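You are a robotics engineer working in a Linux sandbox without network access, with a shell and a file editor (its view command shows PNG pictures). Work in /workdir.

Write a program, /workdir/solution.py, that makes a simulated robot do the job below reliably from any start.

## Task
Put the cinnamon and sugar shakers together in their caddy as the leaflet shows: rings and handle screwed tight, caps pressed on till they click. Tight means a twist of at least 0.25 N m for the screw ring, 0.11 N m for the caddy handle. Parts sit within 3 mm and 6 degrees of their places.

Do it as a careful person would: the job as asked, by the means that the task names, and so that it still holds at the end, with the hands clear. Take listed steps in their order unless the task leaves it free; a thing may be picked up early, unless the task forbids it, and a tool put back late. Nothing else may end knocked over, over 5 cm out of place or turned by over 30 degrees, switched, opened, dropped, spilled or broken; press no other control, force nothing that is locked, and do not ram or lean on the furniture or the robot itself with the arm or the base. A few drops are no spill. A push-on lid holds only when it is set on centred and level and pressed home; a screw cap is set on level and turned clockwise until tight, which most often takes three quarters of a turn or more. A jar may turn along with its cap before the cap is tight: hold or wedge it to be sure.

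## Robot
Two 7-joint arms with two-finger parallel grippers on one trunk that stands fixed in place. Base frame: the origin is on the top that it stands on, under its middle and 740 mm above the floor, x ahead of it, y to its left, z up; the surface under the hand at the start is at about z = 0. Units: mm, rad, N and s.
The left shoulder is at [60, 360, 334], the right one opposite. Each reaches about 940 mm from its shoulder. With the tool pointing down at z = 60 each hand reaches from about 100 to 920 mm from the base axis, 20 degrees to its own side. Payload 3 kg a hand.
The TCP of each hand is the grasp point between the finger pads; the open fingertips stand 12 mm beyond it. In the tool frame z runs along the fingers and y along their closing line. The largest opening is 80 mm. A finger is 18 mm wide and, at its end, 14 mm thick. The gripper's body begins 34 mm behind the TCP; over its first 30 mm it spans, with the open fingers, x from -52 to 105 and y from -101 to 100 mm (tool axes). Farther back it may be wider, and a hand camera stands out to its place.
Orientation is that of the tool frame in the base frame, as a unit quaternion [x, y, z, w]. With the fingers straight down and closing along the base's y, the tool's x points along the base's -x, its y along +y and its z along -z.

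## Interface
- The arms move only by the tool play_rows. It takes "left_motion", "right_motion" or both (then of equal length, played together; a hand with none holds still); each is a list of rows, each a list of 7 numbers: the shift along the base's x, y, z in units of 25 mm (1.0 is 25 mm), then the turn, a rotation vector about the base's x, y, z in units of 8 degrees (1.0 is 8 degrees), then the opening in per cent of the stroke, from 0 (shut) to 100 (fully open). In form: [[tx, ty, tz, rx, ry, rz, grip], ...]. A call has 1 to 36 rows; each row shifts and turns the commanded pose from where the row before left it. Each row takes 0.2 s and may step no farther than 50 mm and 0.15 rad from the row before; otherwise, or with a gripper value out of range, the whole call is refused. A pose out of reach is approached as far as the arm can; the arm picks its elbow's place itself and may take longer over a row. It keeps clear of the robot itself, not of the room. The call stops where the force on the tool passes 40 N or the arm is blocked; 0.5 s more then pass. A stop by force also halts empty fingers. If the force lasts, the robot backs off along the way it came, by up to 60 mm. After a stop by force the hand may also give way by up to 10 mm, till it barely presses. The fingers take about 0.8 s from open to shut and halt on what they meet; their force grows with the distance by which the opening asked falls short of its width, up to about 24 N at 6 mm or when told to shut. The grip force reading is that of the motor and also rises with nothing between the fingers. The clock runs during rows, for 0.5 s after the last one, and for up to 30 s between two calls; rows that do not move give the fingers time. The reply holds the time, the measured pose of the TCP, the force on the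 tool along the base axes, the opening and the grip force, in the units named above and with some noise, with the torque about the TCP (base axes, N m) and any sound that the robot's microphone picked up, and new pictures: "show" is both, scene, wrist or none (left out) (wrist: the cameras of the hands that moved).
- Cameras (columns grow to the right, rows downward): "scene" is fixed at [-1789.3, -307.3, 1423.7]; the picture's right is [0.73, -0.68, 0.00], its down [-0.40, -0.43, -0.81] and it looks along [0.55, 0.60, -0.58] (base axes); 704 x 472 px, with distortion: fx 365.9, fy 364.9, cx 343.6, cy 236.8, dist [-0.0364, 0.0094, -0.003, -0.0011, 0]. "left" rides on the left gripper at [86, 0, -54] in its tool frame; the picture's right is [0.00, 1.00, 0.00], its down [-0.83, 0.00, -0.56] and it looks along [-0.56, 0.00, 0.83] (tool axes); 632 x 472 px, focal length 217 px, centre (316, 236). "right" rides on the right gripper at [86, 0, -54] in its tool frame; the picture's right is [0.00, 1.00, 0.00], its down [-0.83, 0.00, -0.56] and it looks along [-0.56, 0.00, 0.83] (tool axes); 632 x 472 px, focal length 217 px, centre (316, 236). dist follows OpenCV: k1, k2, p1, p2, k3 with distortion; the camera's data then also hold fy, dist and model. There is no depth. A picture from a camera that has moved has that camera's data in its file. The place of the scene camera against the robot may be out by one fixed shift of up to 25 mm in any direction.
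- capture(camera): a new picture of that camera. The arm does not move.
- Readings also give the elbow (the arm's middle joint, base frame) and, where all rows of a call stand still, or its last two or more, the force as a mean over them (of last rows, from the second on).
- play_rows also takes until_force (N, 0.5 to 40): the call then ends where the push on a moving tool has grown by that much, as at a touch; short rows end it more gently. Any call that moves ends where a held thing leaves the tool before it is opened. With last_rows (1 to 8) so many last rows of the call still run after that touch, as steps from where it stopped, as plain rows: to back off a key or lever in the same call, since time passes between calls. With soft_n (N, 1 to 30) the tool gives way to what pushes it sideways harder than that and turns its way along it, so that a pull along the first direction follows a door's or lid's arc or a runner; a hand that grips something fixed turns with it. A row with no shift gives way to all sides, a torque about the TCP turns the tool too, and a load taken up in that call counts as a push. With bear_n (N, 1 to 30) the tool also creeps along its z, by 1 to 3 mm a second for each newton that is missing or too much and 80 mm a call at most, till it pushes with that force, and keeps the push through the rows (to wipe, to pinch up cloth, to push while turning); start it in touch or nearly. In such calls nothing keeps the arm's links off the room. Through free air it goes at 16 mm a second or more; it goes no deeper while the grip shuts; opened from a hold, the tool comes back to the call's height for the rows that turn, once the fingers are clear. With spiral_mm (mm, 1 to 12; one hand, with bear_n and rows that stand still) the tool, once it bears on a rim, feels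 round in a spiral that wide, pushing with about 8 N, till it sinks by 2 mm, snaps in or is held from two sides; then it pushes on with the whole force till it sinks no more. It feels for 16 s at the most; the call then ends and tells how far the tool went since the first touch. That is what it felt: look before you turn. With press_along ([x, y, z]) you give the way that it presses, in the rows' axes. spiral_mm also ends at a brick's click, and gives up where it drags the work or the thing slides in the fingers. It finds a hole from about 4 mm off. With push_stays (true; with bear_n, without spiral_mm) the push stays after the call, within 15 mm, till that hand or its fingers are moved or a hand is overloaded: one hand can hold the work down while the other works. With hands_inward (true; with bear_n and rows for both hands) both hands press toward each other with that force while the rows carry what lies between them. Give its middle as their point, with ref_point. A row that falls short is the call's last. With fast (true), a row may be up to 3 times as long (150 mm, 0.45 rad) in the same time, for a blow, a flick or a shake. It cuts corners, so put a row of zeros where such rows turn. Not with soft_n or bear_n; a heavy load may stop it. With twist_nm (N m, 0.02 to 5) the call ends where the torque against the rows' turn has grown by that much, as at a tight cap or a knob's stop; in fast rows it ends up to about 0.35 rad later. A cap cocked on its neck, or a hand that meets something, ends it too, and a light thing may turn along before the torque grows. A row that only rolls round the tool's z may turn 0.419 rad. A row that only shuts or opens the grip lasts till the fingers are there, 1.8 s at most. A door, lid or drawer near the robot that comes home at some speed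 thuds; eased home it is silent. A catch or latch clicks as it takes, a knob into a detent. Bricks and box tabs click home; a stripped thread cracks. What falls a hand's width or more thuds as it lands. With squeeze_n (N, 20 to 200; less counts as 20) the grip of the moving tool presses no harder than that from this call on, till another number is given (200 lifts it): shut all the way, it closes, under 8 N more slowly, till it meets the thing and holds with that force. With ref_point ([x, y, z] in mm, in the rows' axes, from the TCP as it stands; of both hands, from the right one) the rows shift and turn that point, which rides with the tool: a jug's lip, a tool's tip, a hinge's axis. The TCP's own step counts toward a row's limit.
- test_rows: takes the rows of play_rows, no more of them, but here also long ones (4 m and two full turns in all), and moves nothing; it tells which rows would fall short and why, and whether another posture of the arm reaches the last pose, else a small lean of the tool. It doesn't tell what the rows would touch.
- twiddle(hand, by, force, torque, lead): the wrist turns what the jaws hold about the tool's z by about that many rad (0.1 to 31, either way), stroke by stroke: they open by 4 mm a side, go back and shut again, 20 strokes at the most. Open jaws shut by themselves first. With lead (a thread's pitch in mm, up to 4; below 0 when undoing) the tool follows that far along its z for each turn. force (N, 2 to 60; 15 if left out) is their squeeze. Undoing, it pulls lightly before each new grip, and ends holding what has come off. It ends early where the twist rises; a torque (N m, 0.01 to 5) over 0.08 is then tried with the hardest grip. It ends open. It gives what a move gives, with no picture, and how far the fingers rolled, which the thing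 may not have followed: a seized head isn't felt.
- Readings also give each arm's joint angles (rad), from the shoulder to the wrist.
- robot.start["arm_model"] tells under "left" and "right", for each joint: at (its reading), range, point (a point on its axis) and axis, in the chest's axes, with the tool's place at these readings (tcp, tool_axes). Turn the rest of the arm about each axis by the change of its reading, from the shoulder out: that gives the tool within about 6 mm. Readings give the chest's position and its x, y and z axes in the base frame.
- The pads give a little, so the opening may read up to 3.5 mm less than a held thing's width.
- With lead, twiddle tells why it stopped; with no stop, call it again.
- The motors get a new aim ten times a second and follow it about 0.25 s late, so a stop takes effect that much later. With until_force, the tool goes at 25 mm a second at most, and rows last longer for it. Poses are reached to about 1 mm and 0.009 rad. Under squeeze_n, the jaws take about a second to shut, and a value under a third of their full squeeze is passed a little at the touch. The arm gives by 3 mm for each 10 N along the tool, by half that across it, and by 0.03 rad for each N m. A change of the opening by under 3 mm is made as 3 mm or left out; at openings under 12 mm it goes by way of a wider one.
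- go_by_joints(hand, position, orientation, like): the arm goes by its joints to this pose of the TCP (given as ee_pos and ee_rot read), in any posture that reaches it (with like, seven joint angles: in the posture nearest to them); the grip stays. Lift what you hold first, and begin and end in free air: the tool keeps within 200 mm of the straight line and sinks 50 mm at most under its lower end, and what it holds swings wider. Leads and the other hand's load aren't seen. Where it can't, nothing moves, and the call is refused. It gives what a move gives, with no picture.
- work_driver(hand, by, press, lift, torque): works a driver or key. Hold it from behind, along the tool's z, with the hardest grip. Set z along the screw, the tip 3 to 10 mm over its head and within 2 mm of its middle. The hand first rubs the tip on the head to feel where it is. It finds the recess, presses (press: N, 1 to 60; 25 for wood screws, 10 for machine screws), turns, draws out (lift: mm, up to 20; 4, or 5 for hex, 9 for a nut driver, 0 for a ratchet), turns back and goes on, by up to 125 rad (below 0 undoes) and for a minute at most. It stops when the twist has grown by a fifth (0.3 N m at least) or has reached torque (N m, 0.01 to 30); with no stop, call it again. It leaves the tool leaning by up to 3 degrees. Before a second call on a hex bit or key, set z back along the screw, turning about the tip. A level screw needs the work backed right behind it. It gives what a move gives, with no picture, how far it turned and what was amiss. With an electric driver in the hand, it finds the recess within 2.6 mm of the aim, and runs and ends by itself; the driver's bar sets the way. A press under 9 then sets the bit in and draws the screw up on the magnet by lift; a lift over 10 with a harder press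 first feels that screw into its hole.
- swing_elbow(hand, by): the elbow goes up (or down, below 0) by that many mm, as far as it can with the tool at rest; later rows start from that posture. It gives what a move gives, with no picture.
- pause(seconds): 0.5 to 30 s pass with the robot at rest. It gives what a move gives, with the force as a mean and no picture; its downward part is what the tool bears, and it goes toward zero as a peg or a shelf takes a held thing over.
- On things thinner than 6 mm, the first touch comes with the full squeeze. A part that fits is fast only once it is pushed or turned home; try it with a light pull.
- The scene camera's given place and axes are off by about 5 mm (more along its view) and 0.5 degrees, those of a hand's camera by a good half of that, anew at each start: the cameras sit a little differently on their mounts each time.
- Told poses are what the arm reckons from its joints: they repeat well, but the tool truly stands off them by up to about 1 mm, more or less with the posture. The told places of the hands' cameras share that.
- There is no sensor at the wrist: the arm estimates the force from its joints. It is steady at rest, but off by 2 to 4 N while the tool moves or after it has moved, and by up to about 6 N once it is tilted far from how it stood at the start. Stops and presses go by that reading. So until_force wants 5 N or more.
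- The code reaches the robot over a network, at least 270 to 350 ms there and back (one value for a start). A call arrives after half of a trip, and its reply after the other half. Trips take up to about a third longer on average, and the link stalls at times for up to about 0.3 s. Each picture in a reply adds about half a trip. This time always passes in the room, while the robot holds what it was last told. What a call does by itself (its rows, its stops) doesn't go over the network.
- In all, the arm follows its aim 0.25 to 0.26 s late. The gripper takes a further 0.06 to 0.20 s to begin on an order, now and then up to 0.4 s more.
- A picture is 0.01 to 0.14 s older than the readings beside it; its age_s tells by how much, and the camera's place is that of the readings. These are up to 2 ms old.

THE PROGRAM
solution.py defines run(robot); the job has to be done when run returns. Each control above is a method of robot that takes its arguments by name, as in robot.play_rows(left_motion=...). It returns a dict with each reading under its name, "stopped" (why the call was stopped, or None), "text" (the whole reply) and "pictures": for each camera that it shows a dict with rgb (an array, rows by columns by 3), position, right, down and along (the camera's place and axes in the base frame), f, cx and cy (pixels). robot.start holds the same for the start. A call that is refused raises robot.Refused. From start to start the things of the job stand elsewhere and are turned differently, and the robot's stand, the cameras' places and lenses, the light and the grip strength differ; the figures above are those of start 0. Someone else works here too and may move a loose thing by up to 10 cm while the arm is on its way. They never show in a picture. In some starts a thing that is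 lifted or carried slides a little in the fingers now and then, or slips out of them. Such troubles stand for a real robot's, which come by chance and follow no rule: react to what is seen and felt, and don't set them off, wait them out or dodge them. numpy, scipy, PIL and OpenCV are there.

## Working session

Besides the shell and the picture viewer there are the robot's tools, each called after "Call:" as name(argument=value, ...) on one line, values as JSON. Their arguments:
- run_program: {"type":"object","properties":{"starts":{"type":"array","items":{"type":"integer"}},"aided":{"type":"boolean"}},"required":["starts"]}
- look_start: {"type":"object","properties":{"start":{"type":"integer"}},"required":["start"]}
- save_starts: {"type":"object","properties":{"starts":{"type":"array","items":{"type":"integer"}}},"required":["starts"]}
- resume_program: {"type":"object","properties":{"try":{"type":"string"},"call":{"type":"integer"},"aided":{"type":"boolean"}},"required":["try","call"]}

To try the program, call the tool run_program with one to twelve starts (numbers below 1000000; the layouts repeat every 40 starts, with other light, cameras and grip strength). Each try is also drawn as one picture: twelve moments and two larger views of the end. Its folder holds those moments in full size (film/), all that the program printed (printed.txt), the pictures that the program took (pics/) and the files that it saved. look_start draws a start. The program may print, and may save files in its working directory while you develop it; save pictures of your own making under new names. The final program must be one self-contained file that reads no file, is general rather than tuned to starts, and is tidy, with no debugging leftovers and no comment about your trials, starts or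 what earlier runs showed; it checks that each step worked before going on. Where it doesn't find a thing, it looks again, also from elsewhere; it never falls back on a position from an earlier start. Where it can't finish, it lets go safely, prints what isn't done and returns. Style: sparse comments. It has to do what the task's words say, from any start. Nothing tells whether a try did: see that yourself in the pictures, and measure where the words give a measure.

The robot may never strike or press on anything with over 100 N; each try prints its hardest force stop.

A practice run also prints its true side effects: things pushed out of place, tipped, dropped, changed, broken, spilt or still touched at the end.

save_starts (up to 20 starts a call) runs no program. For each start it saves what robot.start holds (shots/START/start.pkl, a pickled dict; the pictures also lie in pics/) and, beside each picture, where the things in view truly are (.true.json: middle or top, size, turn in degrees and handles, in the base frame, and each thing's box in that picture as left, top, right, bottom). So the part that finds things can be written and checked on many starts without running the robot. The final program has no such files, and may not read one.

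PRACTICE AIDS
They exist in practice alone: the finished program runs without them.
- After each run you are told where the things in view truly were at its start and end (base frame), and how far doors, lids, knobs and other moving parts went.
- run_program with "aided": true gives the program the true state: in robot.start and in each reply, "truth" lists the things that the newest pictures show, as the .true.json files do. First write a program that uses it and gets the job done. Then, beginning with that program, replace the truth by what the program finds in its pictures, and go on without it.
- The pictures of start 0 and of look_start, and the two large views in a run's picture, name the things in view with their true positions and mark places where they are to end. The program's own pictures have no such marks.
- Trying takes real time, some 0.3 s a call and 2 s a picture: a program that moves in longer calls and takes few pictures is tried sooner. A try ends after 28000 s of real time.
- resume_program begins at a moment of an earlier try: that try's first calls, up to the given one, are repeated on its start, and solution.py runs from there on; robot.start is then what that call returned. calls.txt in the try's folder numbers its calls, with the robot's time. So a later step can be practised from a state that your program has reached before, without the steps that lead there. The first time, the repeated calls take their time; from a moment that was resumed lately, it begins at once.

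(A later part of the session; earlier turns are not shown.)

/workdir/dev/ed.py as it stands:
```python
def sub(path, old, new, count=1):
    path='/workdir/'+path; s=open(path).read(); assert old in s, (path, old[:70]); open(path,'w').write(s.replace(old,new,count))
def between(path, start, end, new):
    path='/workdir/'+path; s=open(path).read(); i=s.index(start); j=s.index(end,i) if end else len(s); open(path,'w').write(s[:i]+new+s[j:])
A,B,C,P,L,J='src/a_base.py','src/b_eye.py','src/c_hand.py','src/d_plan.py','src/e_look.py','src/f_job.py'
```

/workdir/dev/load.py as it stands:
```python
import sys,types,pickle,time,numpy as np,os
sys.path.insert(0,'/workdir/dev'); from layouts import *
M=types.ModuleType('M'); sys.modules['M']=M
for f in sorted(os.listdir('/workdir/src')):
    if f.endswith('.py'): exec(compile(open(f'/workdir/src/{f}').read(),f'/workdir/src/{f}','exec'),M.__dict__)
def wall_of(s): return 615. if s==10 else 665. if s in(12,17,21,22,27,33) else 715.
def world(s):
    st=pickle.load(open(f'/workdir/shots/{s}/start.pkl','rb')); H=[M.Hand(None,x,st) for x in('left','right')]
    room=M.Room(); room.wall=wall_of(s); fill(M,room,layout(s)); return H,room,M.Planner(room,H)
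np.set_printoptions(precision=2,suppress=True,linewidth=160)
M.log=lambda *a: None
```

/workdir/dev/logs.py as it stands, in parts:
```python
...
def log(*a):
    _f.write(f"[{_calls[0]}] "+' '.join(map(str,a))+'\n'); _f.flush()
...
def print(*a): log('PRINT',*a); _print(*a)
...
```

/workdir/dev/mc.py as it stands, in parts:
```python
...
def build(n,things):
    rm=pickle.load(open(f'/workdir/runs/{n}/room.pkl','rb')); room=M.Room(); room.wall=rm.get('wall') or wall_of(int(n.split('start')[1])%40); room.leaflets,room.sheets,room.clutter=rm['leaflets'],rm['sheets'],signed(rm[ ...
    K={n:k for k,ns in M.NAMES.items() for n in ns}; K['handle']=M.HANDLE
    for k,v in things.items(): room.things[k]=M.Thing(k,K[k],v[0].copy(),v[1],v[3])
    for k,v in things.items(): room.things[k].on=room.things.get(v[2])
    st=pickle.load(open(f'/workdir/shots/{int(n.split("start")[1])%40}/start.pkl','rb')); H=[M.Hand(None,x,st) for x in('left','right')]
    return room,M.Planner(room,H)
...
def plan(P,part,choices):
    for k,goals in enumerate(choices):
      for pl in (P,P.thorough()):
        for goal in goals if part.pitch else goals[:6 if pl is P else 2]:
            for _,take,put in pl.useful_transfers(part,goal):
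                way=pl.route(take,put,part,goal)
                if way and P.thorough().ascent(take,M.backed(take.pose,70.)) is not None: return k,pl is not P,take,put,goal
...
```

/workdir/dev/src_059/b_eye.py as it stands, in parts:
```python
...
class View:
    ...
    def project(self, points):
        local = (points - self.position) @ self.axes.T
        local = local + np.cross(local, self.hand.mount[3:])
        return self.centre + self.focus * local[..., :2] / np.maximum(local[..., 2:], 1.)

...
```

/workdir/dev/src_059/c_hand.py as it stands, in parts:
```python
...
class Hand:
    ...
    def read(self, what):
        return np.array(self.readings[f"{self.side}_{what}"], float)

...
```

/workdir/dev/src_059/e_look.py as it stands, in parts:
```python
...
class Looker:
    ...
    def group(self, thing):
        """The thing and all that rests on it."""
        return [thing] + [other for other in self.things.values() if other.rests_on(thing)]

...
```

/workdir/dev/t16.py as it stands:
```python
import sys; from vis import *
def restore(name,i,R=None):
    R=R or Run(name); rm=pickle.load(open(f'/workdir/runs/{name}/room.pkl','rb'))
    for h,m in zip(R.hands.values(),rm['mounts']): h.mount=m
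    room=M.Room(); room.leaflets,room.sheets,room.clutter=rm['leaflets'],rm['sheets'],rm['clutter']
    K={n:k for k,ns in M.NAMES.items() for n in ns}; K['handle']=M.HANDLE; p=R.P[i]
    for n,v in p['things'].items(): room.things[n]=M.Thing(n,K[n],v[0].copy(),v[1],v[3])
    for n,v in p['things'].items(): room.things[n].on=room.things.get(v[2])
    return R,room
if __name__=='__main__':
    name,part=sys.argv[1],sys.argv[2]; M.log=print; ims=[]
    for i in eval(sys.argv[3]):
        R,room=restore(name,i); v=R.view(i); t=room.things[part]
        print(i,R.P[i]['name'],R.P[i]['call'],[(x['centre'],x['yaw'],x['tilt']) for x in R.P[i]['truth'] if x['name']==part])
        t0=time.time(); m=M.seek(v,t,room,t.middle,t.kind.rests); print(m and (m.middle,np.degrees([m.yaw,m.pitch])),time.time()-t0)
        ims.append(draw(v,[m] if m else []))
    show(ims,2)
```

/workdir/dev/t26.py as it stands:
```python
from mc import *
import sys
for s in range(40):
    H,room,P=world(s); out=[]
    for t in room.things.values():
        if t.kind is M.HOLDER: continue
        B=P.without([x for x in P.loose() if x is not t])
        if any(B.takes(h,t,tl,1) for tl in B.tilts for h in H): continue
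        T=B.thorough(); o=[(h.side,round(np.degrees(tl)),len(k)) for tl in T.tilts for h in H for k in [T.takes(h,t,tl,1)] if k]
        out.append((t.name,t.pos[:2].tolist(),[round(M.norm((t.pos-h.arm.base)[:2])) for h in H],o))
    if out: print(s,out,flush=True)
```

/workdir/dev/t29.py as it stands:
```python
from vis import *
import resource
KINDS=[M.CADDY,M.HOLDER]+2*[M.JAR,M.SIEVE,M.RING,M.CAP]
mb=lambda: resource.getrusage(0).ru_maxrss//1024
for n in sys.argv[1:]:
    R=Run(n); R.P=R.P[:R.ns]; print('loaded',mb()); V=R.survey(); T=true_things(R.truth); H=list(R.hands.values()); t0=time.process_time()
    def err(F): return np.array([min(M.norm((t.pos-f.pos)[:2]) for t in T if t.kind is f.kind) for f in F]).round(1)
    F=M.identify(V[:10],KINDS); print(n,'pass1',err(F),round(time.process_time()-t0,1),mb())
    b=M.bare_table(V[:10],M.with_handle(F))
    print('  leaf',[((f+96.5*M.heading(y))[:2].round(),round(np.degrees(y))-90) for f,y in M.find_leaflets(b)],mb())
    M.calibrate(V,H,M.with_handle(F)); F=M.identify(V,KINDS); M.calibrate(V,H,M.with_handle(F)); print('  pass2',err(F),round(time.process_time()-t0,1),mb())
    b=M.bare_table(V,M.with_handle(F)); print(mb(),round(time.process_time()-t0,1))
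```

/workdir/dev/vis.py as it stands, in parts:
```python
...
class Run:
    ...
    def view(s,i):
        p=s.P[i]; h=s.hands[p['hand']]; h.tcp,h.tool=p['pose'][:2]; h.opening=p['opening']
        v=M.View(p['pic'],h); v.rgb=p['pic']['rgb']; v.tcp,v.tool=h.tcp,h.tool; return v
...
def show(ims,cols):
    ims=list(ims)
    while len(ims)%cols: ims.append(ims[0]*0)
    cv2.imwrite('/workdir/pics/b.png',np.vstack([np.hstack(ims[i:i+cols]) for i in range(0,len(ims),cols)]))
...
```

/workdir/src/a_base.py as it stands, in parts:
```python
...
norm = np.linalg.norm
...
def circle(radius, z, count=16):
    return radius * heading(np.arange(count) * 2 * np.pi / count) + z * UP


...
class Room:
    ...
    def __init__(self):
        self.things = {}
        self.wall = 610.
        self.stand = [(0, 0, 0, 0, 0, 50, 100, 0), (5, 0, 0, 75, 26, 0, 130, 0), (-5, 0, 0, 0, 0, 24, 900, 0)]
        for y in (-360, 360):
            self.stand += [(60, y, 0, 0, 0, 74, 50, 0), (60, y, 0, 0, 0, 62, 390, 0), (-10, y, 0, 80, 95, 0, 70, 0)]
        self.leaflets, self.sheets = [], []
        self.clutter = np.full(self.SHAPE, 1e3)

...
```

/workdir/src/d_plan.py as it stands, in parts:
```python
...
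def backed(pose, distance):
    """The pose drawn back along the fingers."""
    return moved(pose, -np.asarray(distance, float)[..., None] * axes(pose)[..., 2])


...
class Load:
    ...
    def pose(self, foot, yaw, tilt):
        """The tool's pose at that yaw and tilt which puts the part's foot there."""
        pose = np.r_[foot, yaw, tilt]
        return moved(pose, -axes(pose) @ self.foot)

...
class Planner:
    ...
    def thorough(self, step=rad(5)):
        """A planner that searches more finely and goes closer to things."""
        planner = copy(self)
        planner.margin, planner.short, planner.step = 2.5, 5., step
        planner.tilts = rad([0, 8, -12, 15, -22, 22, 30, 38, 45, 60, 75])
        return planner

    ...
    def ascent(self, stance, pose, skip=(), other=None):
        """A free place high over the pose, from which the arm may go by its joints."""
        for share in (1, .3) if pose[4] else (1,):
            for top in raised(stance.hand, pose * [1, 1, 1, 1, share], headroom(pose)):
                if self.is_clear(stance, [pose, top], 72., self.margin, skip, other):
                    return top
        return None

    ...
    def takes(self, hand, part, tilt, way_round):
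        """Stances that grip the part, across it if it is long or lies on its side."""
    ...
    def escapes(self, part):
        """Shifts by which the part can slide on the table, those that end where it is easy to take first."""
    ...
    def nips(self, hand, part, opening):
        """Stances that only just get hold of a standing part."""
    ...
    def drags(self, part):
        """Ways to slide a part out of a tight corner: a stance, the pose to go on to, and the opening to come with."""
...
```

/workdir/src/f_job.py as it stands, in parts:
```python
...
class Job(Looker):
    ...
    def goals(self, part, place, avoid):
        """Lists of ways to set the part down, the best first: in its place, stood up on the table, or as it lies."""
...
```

View /workdir/pics/b.png

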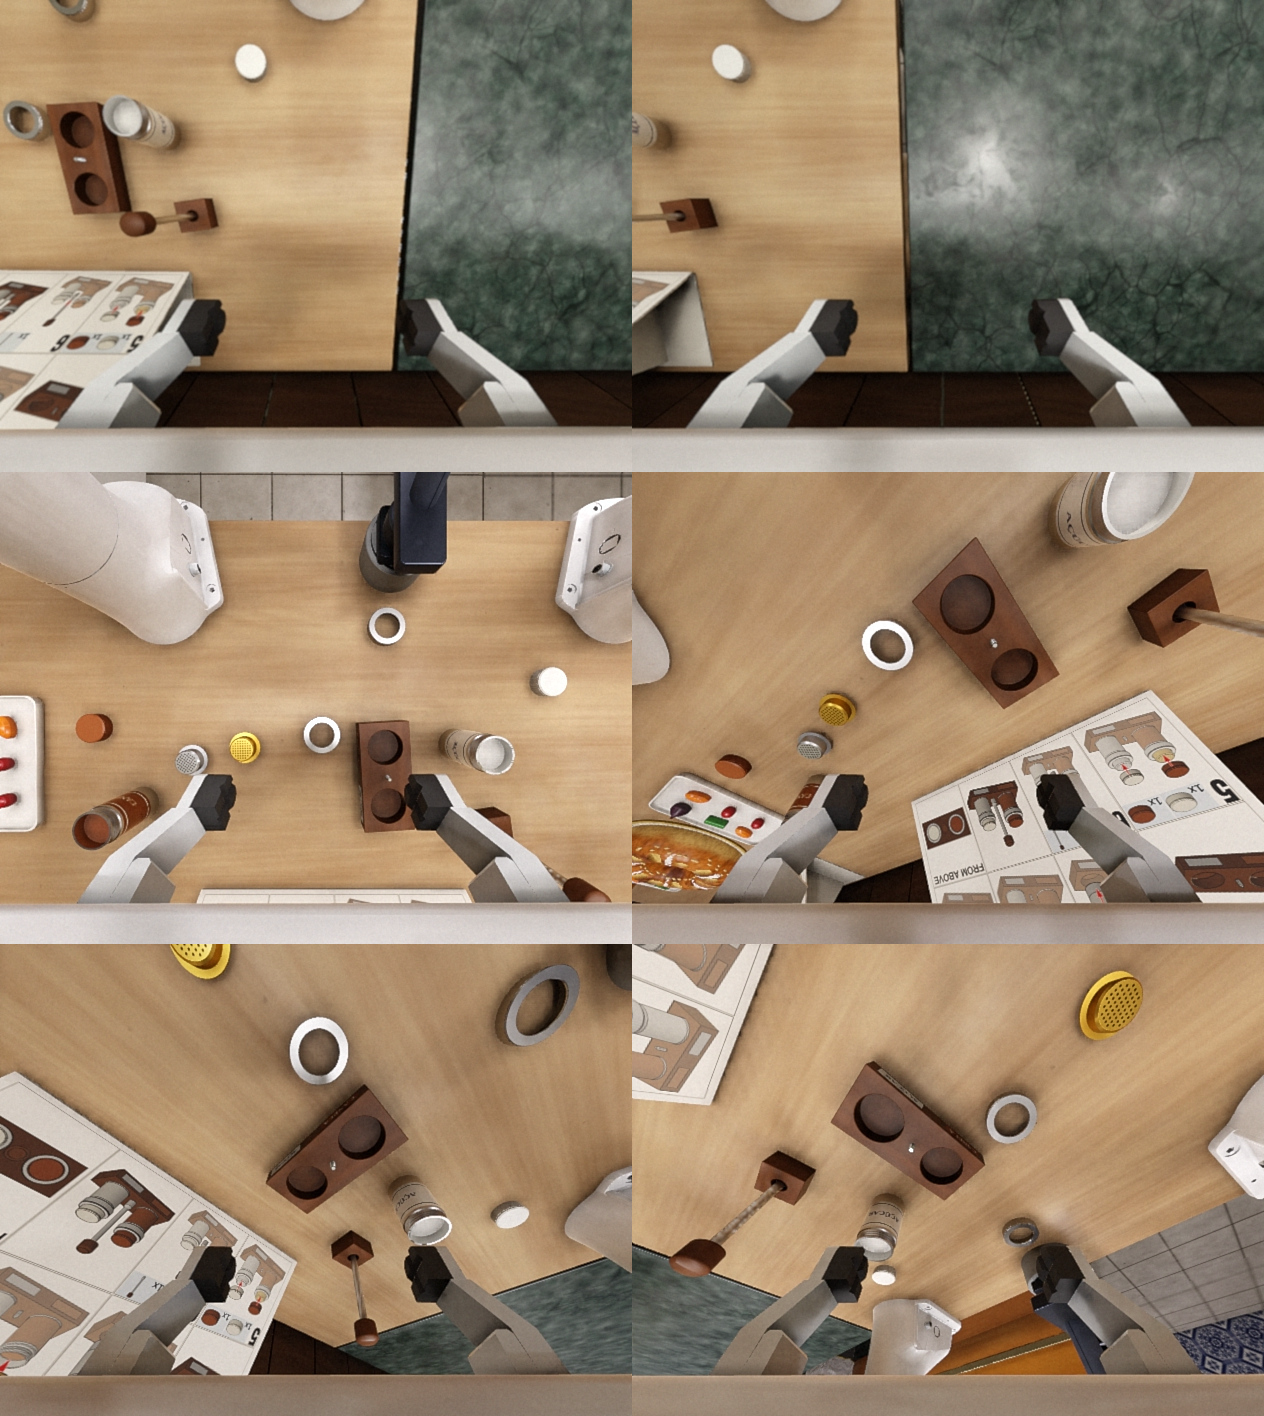

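```bash
cd /workdir/dev && cat > t60.py <<'E'
from vis import *
C=[]
for d in sorted(glob.glob('/workdir/runs/0[56][49]_*')+glob.glob('/workdir/runs/046_*')):
    n=os.path.basename(d); P=pickle.load(open(d+'/log.pkl','rb'))
    for i,p in enumerate(P):
        c=p['pic']; r=np.array([20,0,70.])-c['position']; z=r@c['along']
        if z>50:
            u,v=217*(r@c['right'])/z+316,217*(r@c['down'])/z+236
            if 90<u<540 and 70<v<290: C.append((n,i,np.round(c['position']),round(np.degrees(np.arcsin(-r[2]/M.norm(r)))),round(M.norm(r))))
C.sort(key=lambda c:c[3]+c[4]/10)
for c in C[:14]: print(c)
pickle.dump(C,open('pole.pkl','wb'))
E
python3 t60.py; cat > t61.py <<'E'
from vis import *
C=pickle.load(open('pole.pkl','rb')); ims=[]
for k in map(int,sys.argv[1].split(',')):
    n,i=C[k][:2]; R=Run(n); rm=pickle.load(open(f'/workdir/runs/{n}/room.pkl','rb')); R.hands['left'].mount,R.hands['right'].mount=rm['mounts']; v=R.view(i)
    u=v.project(np.array([[20,0,70.]]))[0].astype(int); x0,y0=np.clip(u-100,0,[432,272]); sc=2.5
    im=cv2.resize(np.ascontiguousarray(v.rgb[y0:y0+200,x0:x0+200,::-1]),None,fx=sc,fy=sc,interpolation=cv2.INTER_CUBIC); im=np.uint8(255*(im/255.)**.6)
    def line(p,col): cv2.polylines(im,[np.int32((v.project(np.array(p,float))-[x0,y0]+.5)*sc)],True,col,1)
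    r,h,xa,xb,w,za,zb=eval(sys.argv[2])
    for z in (0,h): line(M.circle(r,z,32),(0,255,0))
    for z in (za,zb): line([[xa,-w,z],[xb,-w,z],[xb,w,z],[xa,w,z]],(0,0,255))
    ims.append(im)
show(ims,3)
E
python3 t61.py 0,1,2,3,5,8 50,100,-70,80,26,100,130
```

```text
('064_start270', 26, array([114., 157., 178.]), 30, 213)
('046_start189', 32, array([128., -49., 164.]), 39, 152)
('064_start267', 49, array([ 98., -89., 166.]), 39, 152)
('064_start270', 28, array([ 338., -116.,  188.]), 19, 358)
('046_start193', 26, array([129.,  45., 173.]), 41, 156)
('064_start265', 28, array([122.,  14., 174.]), 45, 146)
('046_start185', 27, array([124.,  14., 175.]), 45, 148)
('064_start270', 27, array([324., -94., 217.]), 25, 350)
('059_start249', 27, array([275., -44., 243.]), 34, 311)
('059_start220', 36, array([320., -53., 256.]), 31, 357)
('059_start252', 27, array([487., 307., 164.]), 10, 567)
('046_start190', 31, array([ 62., 131., 215.]), 47, 200)
('059_start234', 49, array([274.,  65., 254.]), 35, 320)
('059_start249', 28, array([279., -54., 257.]), 35, 324)
```

View /workdir/pics/b.png

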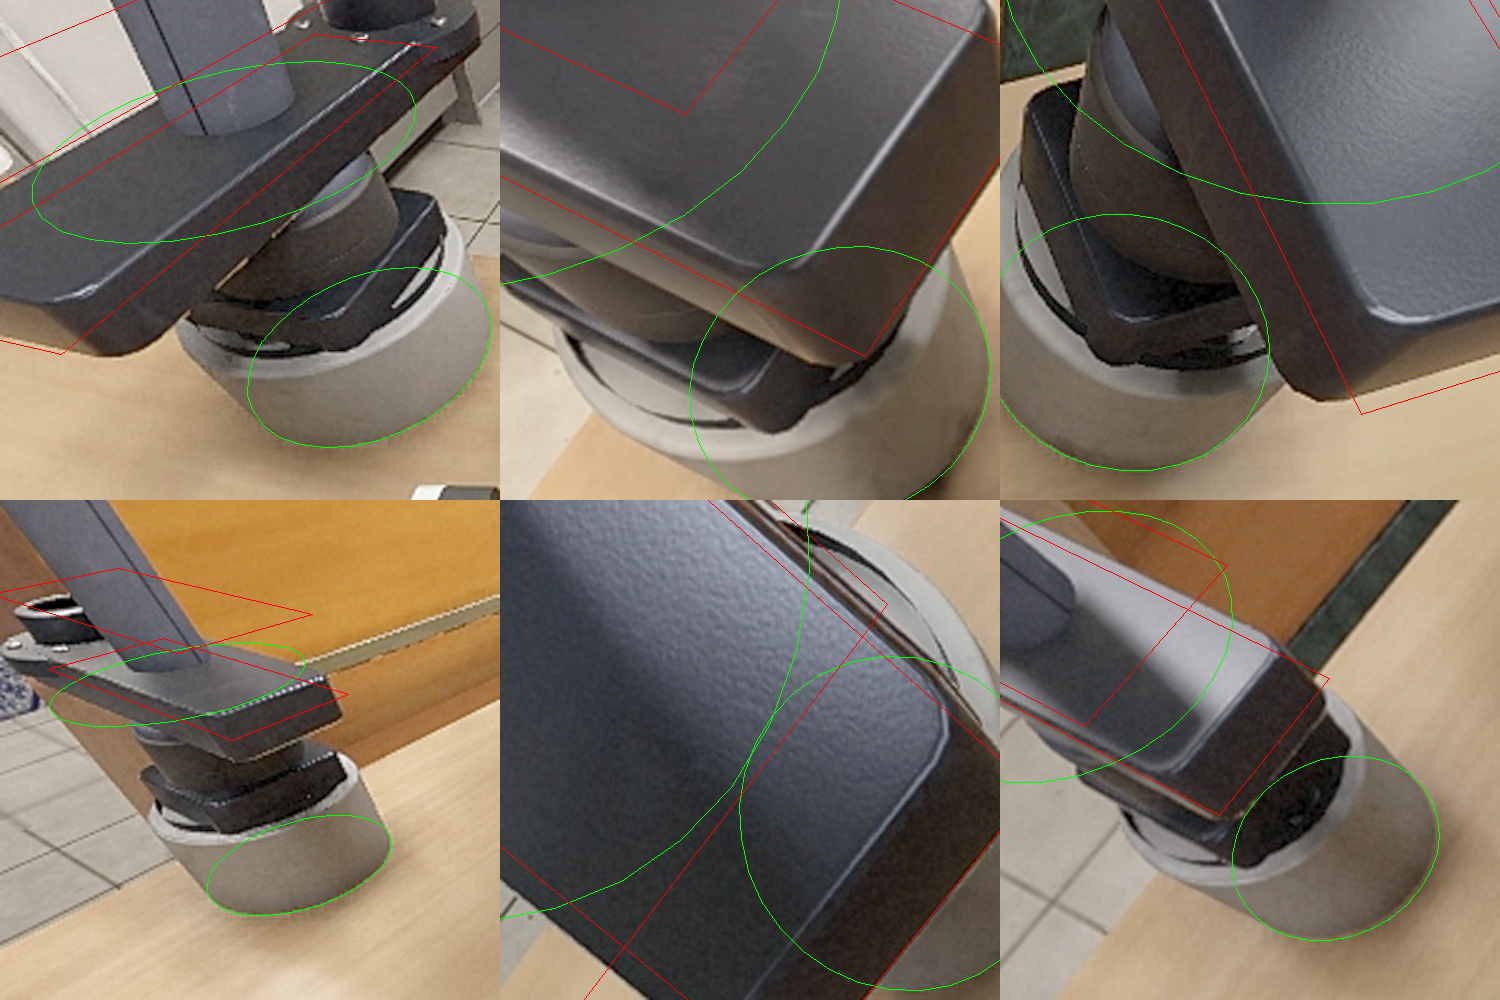

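```bash
cd /workdir/dev && python3 - <<'E'
s=open('t61.py').read().replace("    ims.append(im)","""    for z in (50,62): line([[-33,-33,z],[33,-33,z],[33,33,z],[-33,33,z]],(255,255,0))
    for z in (zb,150): line(M.circle(18,z,32),(0,255,255))
    for z in (zb,128): line(M.circle(30,z,32)+[-85,0,0],(255,0,255))
    ims.append(im)"""); open('t61.py','w').write(s)
E
python3 t61.py 0,7,2,3,11,8 50,45,-95,75,25.5,94,109
```

```text
(no output)
```

View /workdir/pics/b.png

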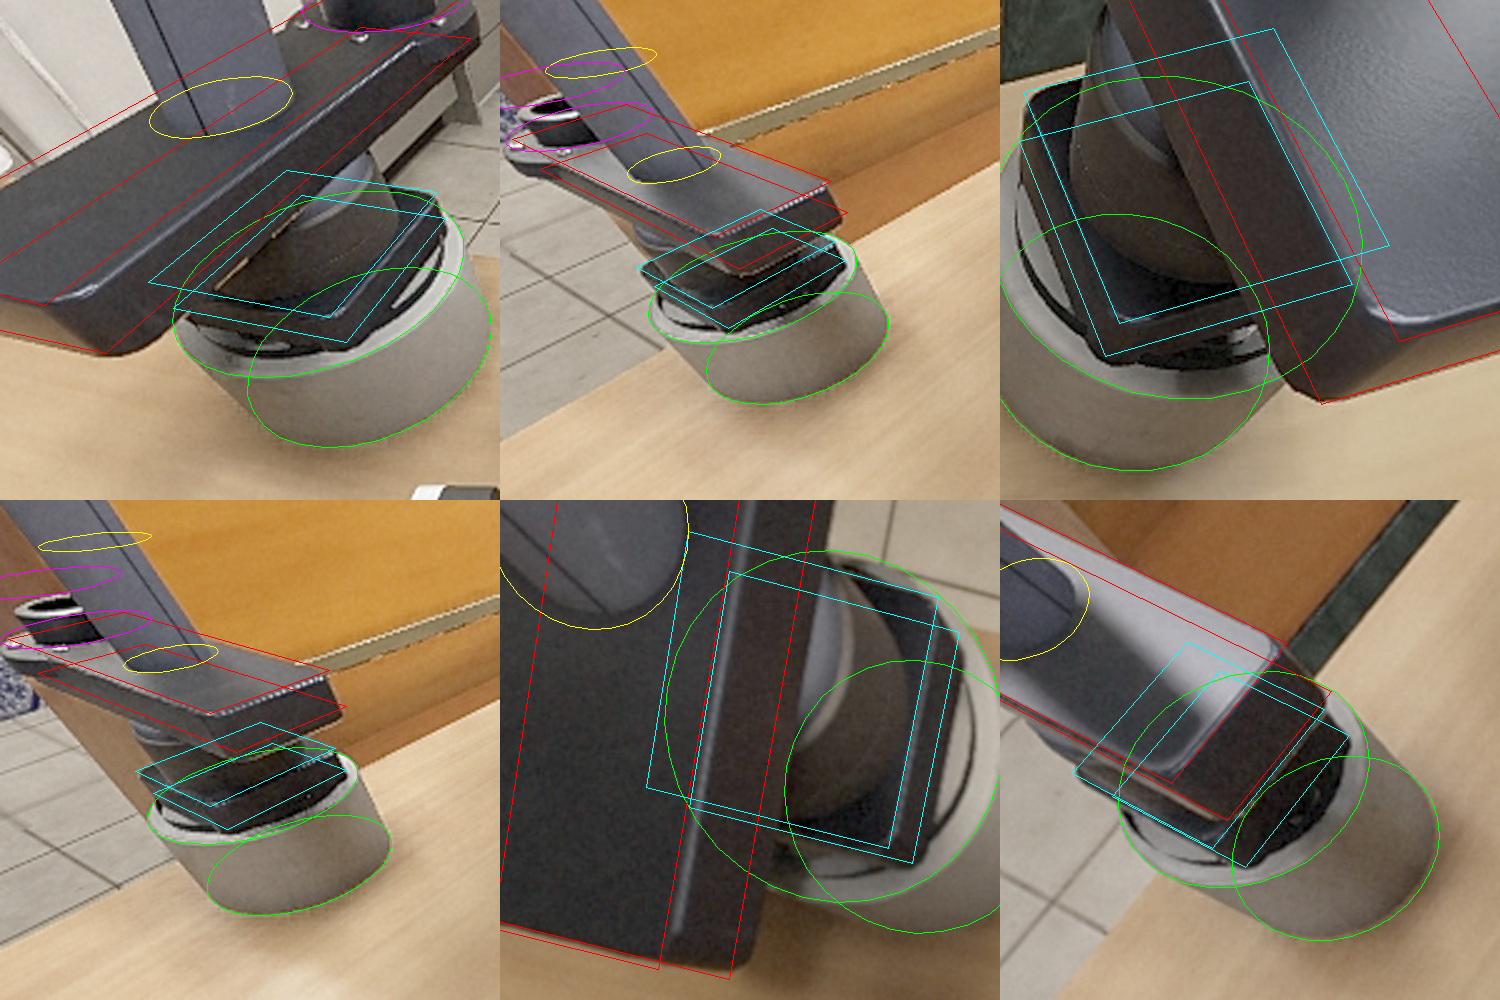

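```bash
cd /workdir/dev && cat > t62.py <<'E'
from mc import *
n='064_start269'
L=pickle.load(open(f'/workdir/runs/{n}/log.pkl','rb'))
for x in (98,102,104,106,108):
    room,P=build(n,L[-1]['things']); t=room.things['first ring']; t.pos[0]=x
    J=M.Job.__new__(M.Job); J.planner=P; T=P.thorough()
    tk=[(h.side[0],round(np.degrees(tl)),len(T.takes(h,t,tl,1))) for h in P.hands for tl in T.tilts]
    N=[s for h in P.hands for s in T.nips(h,t,73.)]
    D=list(islice(T.drags(t),5))
    r=plan(P,t,J.goals(t,None,()))
    print(x,[k for k in tk if k[2]],'plan',bool(r),'nips',len(N),{(round(M.norm((s.pose[:3]-t.pos)[:2])),round(np.degrees(s.pose[4]))) for s in N},'esc',len(T.escapes(t)),'drags',len(D),[T.ascent(d[0],M.backed(d[0].pose,70.)) is not None for d in D])
E
python3 t62.py; python3 - <<'E'
from ed import *
sub(A,'''        self.stand = [(0, 0, 0, 0, 0, 50, 100, 0), (5, 0, 0, 75, 26, 0, 130, 0), (-5, 0, 0, 0, 0, 24, 900, 0)]
''','''        self.stand = [(0, 0, 0, 0, 0, 50, 62, 0), (0, 0, 0, 0, 0, 32, 92, 0), (-18, 0, 0, 88, 22, 4.5, 111, 0),
                      (-82, 0, 0, 0, 0, 30, 128, 0), (-5, 0, 0, 0, 0, 24, 900, 0)]
''')
E
python3 t62.py
```

```text
98 [] plan False nips 0 set() esc 14 drags 0 []
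102 [] plan False nips 0 set() esc 14 drags 0 []
104 [] plan False nips 0 set() esc 14 drags 0 []
106 [] plan False nips 0 set() esc 14 drags 0 []
108 [] plan False nips 0 set() esc 14 drags 0 []
98 [('l', 45, 13), ('r', 45, 12)] plan False nips 99 {(10, 45), (18, 45), (14, 45)} esc 14 drags 5 [True, True, True, True, True]
102 [('l', 45, 14), ('r', 45, 14)] plan False nips 104 {(10, 45), (18, 45), (14, 45)} esc 14 drags 5 [True, True, True, True, True]
104 [('l', 45, 14), ('r', 45, 14)] plan True nips 109 {(10, 45), (18, 45), (14, 45)} esc 14 drags 5 [True, True, True, True, True]
106 [('l', 45, 15), ('r', 45, 15)] plan True nips 113 {(10, 45), (18, 45), (14, 45)} esc 14 drags 5 [True, True, True, True, True]
108 [('l', -22, 2), ('l', 45, 15), ('r', -22, 2), ('r', 45, 15)] plan True nips 115 {(10, 45), (18, 45), (18, 30), (14, 45)} esc 14 drags 5 [True, True, True, True, True]
```

```bash
cd /workdir/dev && wc -l t16.py t18.py t26.py t29.py t30.py t_plan.py layouts.py; cat t_plan.py; echo -----; cat t18.py; echo ----; cat layouts.py | cut -c1-200 | head -30
```

```text
  17 t16.py
  25 t18.py
  11 t26.py
  12 t29.py
  18 t30.py
  27 t_plan.py
  24 layouts.py
 134 total
import sys,types,pickle,time,numpy as np
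sys.path.insert(0,'/workdir/dev'); from layouts import *
M=types.ModuleType('M'); sys.modules['M']=M
exec(''.join(open(f'/workdir/src/{f}.py').read() for f in('a_base','c_hand','d_plan'))+'\nclass Eye: pass\n',M.__dict__)
for s in eval(sys.argv[1]):
    t0=time.time()
    st=pickle.load(open(f'/workdir/shots/{s}/start.pkl','rb')); H=[M.Hand(None,x,st) for x in('left','right')]
    room=M.Room(); fill(M,room,layout(s)); P=M.Planner(room,H); T=room.things
    if 'shaker caddy' not in T: print(s,'no caddy'); continue
    cad=T['shaker caddy']; out=[]
    wells=[cad.pos+sg*45*M.heading(cad.yaw) for sg in(-1,1)]
    top=[cad,cad]; jars=[]
    def step(name,kind,foot,under):
        if name not in T: T[name]=M.Thing(name,kind,foot,on=under); out.append('?'); return T[name]
        p=T[name]; pr=P.transfers(p,foot,under)
        if pr: c,a,b=pr[0]; out.append(f"{a.hand.side[0]}{round(np.degrees(a.pose[4])) or ''}"+(f"({c:.0f})" if c>6 else ''))
        else: out.append(f'NO{sum(len(P.grasps(h,p,t)) for h in H for t in M.TILTS)}')
        p.pos=foot; p.on=under; return p
    for names,kind in((('cinnamon shaker','sugar shaker'),M.JAR),(('gold sieve','silver sieve'),M.SIEVE),(('ring 1','ring 2'),M.RING),(('brown cap','white cap'),M.CAP)):
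        for i,n in enumerate(names):
            top[i]=step(n,kind,wells[i]+M.UP*kind.seat,top[i])
            if kind is M.JAR: jars.append(top[i])
            if kind is M.RING:
                sk=P.tower(top[i]); sw=P.sweep(top[i],top[i].pos,sk); top[i].pos=top[i].pos-4.5*M.UP; d=P.duets(jars[i],sk)
                out.append(f"<{len(sw) if sw else 'NS'} "+(f"{d[0][1].hand.side[0]}{d[0][0]:.0f}x{len(d)}>" if d else 'ND>'))
    step('caddy handle',M.HANDLE,cad.pos+30*M.UP,cad)
    print(s,cad.pos[:2].astype(int),round(np.degrees(cad.yaw)),' '.join(out),f'{time.time()-t0:.0f}s',flush=True)
-----
from t16 import *
from collections import defaultdict
rng=np.random.default_rng(0); S=defaultdict(list); only=os.environ.get('K','')
def tr(p,t):
    c=[x for x in true_things(p['truth'] or []) if x.kind is t.kind]
    x=min(c,key=lambda x:M.norm(x.pos-t.pos),default=None)
    return x if x and x.tilt<3 and M.norm(x.pos-t.pos)<9 else None
for n in sys.argv[1:]:
    R0=Run(n)
    for i,p in enumerate(R0.P):
        if not p['name'].startswith(('spot','inspect')) or only not in p['name']: continue
        R,room=restore(n,i,R0); v=R.view(i); T=room.things; what,nm=p['name'].split(' ',1); t=T[nm]; kn=nm.split()[-1]
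        L=M.Looker.__new__(M.Looker); L.things=T; L.room=room; L.planner=M.Planner.__new__(M.Planner); L.planner.room=room
        if what=='inspect':
            x=tr(p,t); h=v.hand; h.load=M.Load(t,p['load'][1],p['load'][2],None,None); M.measure_load(v,h)
            if x: S['load '+kn].append((M.likeness(v,t,[])[0],M.norm((t.pos-x.pos)[:2]),abs(t.pos-x.pos)[2],f'{n}:{i}'))
            tops=[o for o in T.values() if o is not t and o.base.name=='caddy' and o.kind is {'shaker':M.CADDY,'sieve':M.JAR,'ring':M.SIEVE,'cap':M.RING,'handle':M.CADDY}[kn]]
            t=min(tops,key=lambda o:M.norm((o.pos-t.pos)[:2])); kn='seat '+t.name.split()[-1]
        elif t.on: kn+=' on'
        x=tr(p,t)
        if not x: continue
        M.mover(L.group(t))([*rng.uniform(-3,3,2),0]); ok=L.pin(v,t)
        S[kn].append((M.appraise([v],L.group(t),T.values())*ok,M.norm((t.pos-x.pos)[:2]),0,f'{n}:{i}'))
for k in sorted(S):
    a=np.array([r[:3] for r in S[k]]); print(f'{k:12s} n{len(a):3d} score {a[:,0].mean():.2f} min {a[:,0].min():.2f} ({S[k][a[:,0].argmin()][3]}) err {a[:,1].mean():.1f} max {a[:,1].max():.1f} ({S[k][a[:,1].argmax()][3]}) dz {a[:,2].max():.1f}')
----
import json,pickle,glob,numpy as np,os
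def layout(s):
    T={}
    for c in('scene','left','right'):
        for t in json.load(open(f'/workdir/shots/{s}/pics/000_{c}.true.json'))['things']: T[t['name'],tuple(t['centre'])]=t
    f=f'/workdir/dev/lay{s}.json'
    if os.path.exists(f):
        for t in json.load(open(f)): T[t['name'],tuple(t['centre'])]=t
    return list(T.values())
def fill(M,room,truth):
    K={'shaker caddy':M.CADDY,'handle holder':M.HOLDER,'caddy handle':M.HANDLE}
    n=0
    for t in truth:
        nm=t['name']; c=np.array(t['centre'],float); c[2]=t['foot_top_z'][0]; yaw=np.radians(t['yaw'])
        k=K.get(nm) or {'shaker':M.JAR,'sieve':M.SIEVE,'ring':M.RING,'cap':M.CAP}.get(nm.split()[-1])
        if nm=='screw ring': n+=1; nm=f'ring {n}'
        if k: room.things[nm]=M.Thing(nm,k,c,yaw)
        elif nm=='leaflet': room.add_leaflet(c*[1,1,0]-96.5*M.heading(yaw+np.pi/2),yaw+np.pi/2)
        elif nm=='fruit dish': room.stand.append((c[0],c[1],yaw,80,105,0,36,0))
    T=room.things
    if 'caddy handle' in T and 'handle holder' not in T: T['handle holder']=M.Thing('handle holder',M.HOLDER,T['caddy handle'].pos*[1,1,0])
    if 'caddy handle' not in T and 'handle holder' in T: T['caddy handle']=M.Thing('caddy handle',M.HANDLE,T['handle holder'].pos+[0,0,5])
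    for a,b in(('caddy handle','handle'),('handle holder','holder'),('shaker caddy','caddy')):
        if a in T: T[b]=T.pop(a); T[b].name=b
```

```bash
cd /workdir && cat > dev/t63.py <<'E'
import glob,re
for f in sorted(glob.glob('runs/*/log.txt')):
    L=open(f).read().splitlines(); last=None
    for i,l in enumerate(L):
        if 'DELIVER' in l: last=l
        if 'GRASP' in l: g=l
        if ('held thing' in l and 'PRINT' not in l) and last:
            nm=re.search(r'DELIVER (.*?) (left|right)',last).group(1)
            pos=re.search(r'(left|right) (\[.*?\])',l).group(2); row=re.search(r'row (\d+)',l).group(1)
            out=next((x for x in L[i:] if re.search(r'(true|OFF) '+nm,x)),'')
            print(f[5:-8].replace('_start',':'),nm.split()[-1],re.sub(' +',' ',re.search(r':(\[.*?\])',g).group(1)),pos,'call+',int(l[1:l.index(']')])-int(last[1:last.index(']')]),'r'+row,re.sub(r' +',' ',re.sub(r'err.*tilt','tilt',out.split(nm)[-1])).replace('dyaw',''))
E
python3 dev/t63.py; ls runs | wc -l
```

```text
025:2 96.] [354. 88. 14.] [353.7, 87.5, 146.9] call+ 2 r5 
025:2 96.] [300. 119. 14.] [300.6, 118.3, 130.9] call+ 2 r4 
025:2 96.] [297. 118. 14.] [340.8, 23.0, 210.2] call+ 2 r14 
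027:3 ] [506. 127. 60.] [506.4, 126.4, 106.0] call+ 2 r1 
029:0 ] [239. 213. 60.] [270.1, 190.4, 99.7] call+ 2 r4 
029:0 ] [305. 104. 14.] [304.7, 103.7, 51.4] call+ 1 r4 
029:0 ] [303. -8. 14.] [302.3, -8.5, 54.5] call+ 1 r4 
029:3 ] [141. 18. 14.] [141.0, 18.3, 54.6] call+ 1 r4 
029:3 ] [131. 237. 17.] [276.9, 63.4, 177.5] call+ 2 r15 
033:1 shaker [ 209. -212. 60.] [281.5, -219.2, 105.5] call+ 2 r5  [ 236. -319. -9.] tilt 90  0
035:127 ring [ 316. -107. 14.] [315.9, -107.1, 36.8] call+ 2 r1  [ 315. -109. 0.] tilt 0  0
035:129 shaker [374. 171. 60.] [373.7, 102.9, 120.2] call+ 2 r6 
045:176 caddy [ 359. -408. 24.] [358.4, -298.2, 41.6] call+ 2 r9  [ 360. -298. 0.] tilt 0  1
045:176 ring [ 184. -481. 17.] [183.1, -481.2, 34.7] call+ 1 r2  [ 183. -481. 0.] tilt 0  0
045:176 ring [211. -44. 14.] [255.9, -81.5, 61.8] call+ 2 r6  [226. -57. 0.] tilt 0  0
045:182 ring [233. 129. 14.] [266.8, 130.9, 122.5] call+ 2 r6  [245. 124. 0.] tilt 0  0
046:184 ring [ 334. -319. 16.] [355.0, -246.1, 56.4] call+ 2 r7  [ 349. -270. 0.] tilt 0  0
046:188 shaker [539. 204. 60.] [538.1, 203.9, 95.5] call+ 1 r4  [535. 204. 0.] tilt 0  0
046:190 caddy [191. -6. 24.] [320.3, -0.4, 41.9] call+ 2 r10  [319. 0. 0.] tilt 0  0
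046:190 caddy [380. 48. 24.] [379.2, 48.0, 42.5] call+ 1 r2  [379. 48. 0.] tilt 0  0
046:190 ring [ 303. -152. 14.] [370.9, -64.3, 124.8] call+ 2 r10  [375. -83. 0.] tilt 0  0
046:192 ring [173. 252. 17.] [330.0, 153.9, 155.3] call+ 3 r3  [362. 142. 0.] tilt 180  0
046:192 ring [220. -14. 33.] [219.3, -13.0, 51.0] call+ 1 r2  [246. 24. -11.] tilt 90  0
047:191 caddy [368. 362. 24.] [380.8, 315.2, 42.2] call+ 2 r6  [373. 343. 0.] tilt 0  0
047:191 ring [131. 500. 17.] [224.2, 412.1, 47.0] call+ 2 r11  [202. 445. 0.] tilt 0  0
047:191 cap [274. 693. 14.] [280.2, 685.8, 128.5] call+ 2 r6  [275. 694. 0.] tilt 0  0
050:207 caddy [360. 146. 24.] [351.5, 108.7, 41.5] call+ 2 r5  [357. 134. 0.] tilt 0  0
050:218 ring [180. 73. 14.] [302.7, -136.6, 83.5] call+ 2 r20  [ 282. -120. 0.] tilt 0  0
059:220 cap [257. 370. 17.] [413.7, 197.1, 174.3] call+ 2 r19  [315. 206. 0.] tilt 180  0
059:246 shaker [ 428. -235. 60.] [411.6, -131.4, 118.7] call+ 2 r7  [ 430. -177. 0.] tilt 0  0
059:250 cap [ 93. -155. 17.] [169.3, -162.3, 75.0] call+ 2 r7  [ 121. -156. 0.] tilt 0  0
059:252 ring [ 74. -490. 17.] [339.7, -303.9, 101.6] call+ 2 r26  [ 332. -326. 0.] tilt 0  0
059:254 ring [446. -1. 14.] [426.0, -17.7, 106.0] call+ 2 r5  [439. -8. 0.] tilt 0  0
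059:255 sieve [397. 180. 22.] [398.5, 124.0, 39.6] call+ 2 r6  [403. 155. 0.] tilt 0  0
063:220 cap [319. 203. 17.] [305.6, 128.8, 94.5] call+ 2 r7  [311. 148. 0.] tilt 180  0
064:257 shaker [435. 256. 60.] [410.1, 179.3, 118.8] call+ 2 r7 
064:262 sieve [ 167. -207. 23.] [177.8, -198.3, 110.7] call+ 2 r5  [ 163. -208. 0.] tilt 0  0
064:264 ring [ 335. -319. 16.] [381.5, -267.5, 39.0] call+ 2 r6  [ 367. -287. 0.] tilt 0  0
064:264 ring [336. -65. 14.] [336.2, -64.6, 35.7] call+ 2 r1  [335. -62. 0.] tilt 0  0
064:265 shaker [181. 444. 64.] [290.3, 196.9, 219.1] call+ 2 r21  [273. 211. 0.] tilt 0  0
064:265 cap [365. 290. 16.] [433.8, 120.2, 93.3] call+ 2 r13  [379. 81. 0.] tilt 0  0
064:266 ring [270. 425. 17.] [341.0, 154.4, 51.9] call+ 2 r22  [339. 161. 0.] tilt 0  0
151
```

```bash
cd /workdir && cat mk.sh && ./mk.sh log && wc -l src/*.py solution.py
```

```text
#!/bin/bash
# mk.sh aid | log | final
cd /workdir
case $1 in aid) X="dev/aid.py dev/logs.py";; log) X="dev/logs.py";; *) X="";; esac
cat src/*.py $X > solution.py; [ -z "$X" ] && sed -i "/^ *log(/d" solution.py; true && python3 -m py_compile solution.py
   386 src/a_base.py
   448 src/b_eye.py
   138 src/c_hand.py
   487 src/d_plan.py
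   231 src/e_look.py
   483 src/f_job.py
  2247 solution.py
  4420 total
```

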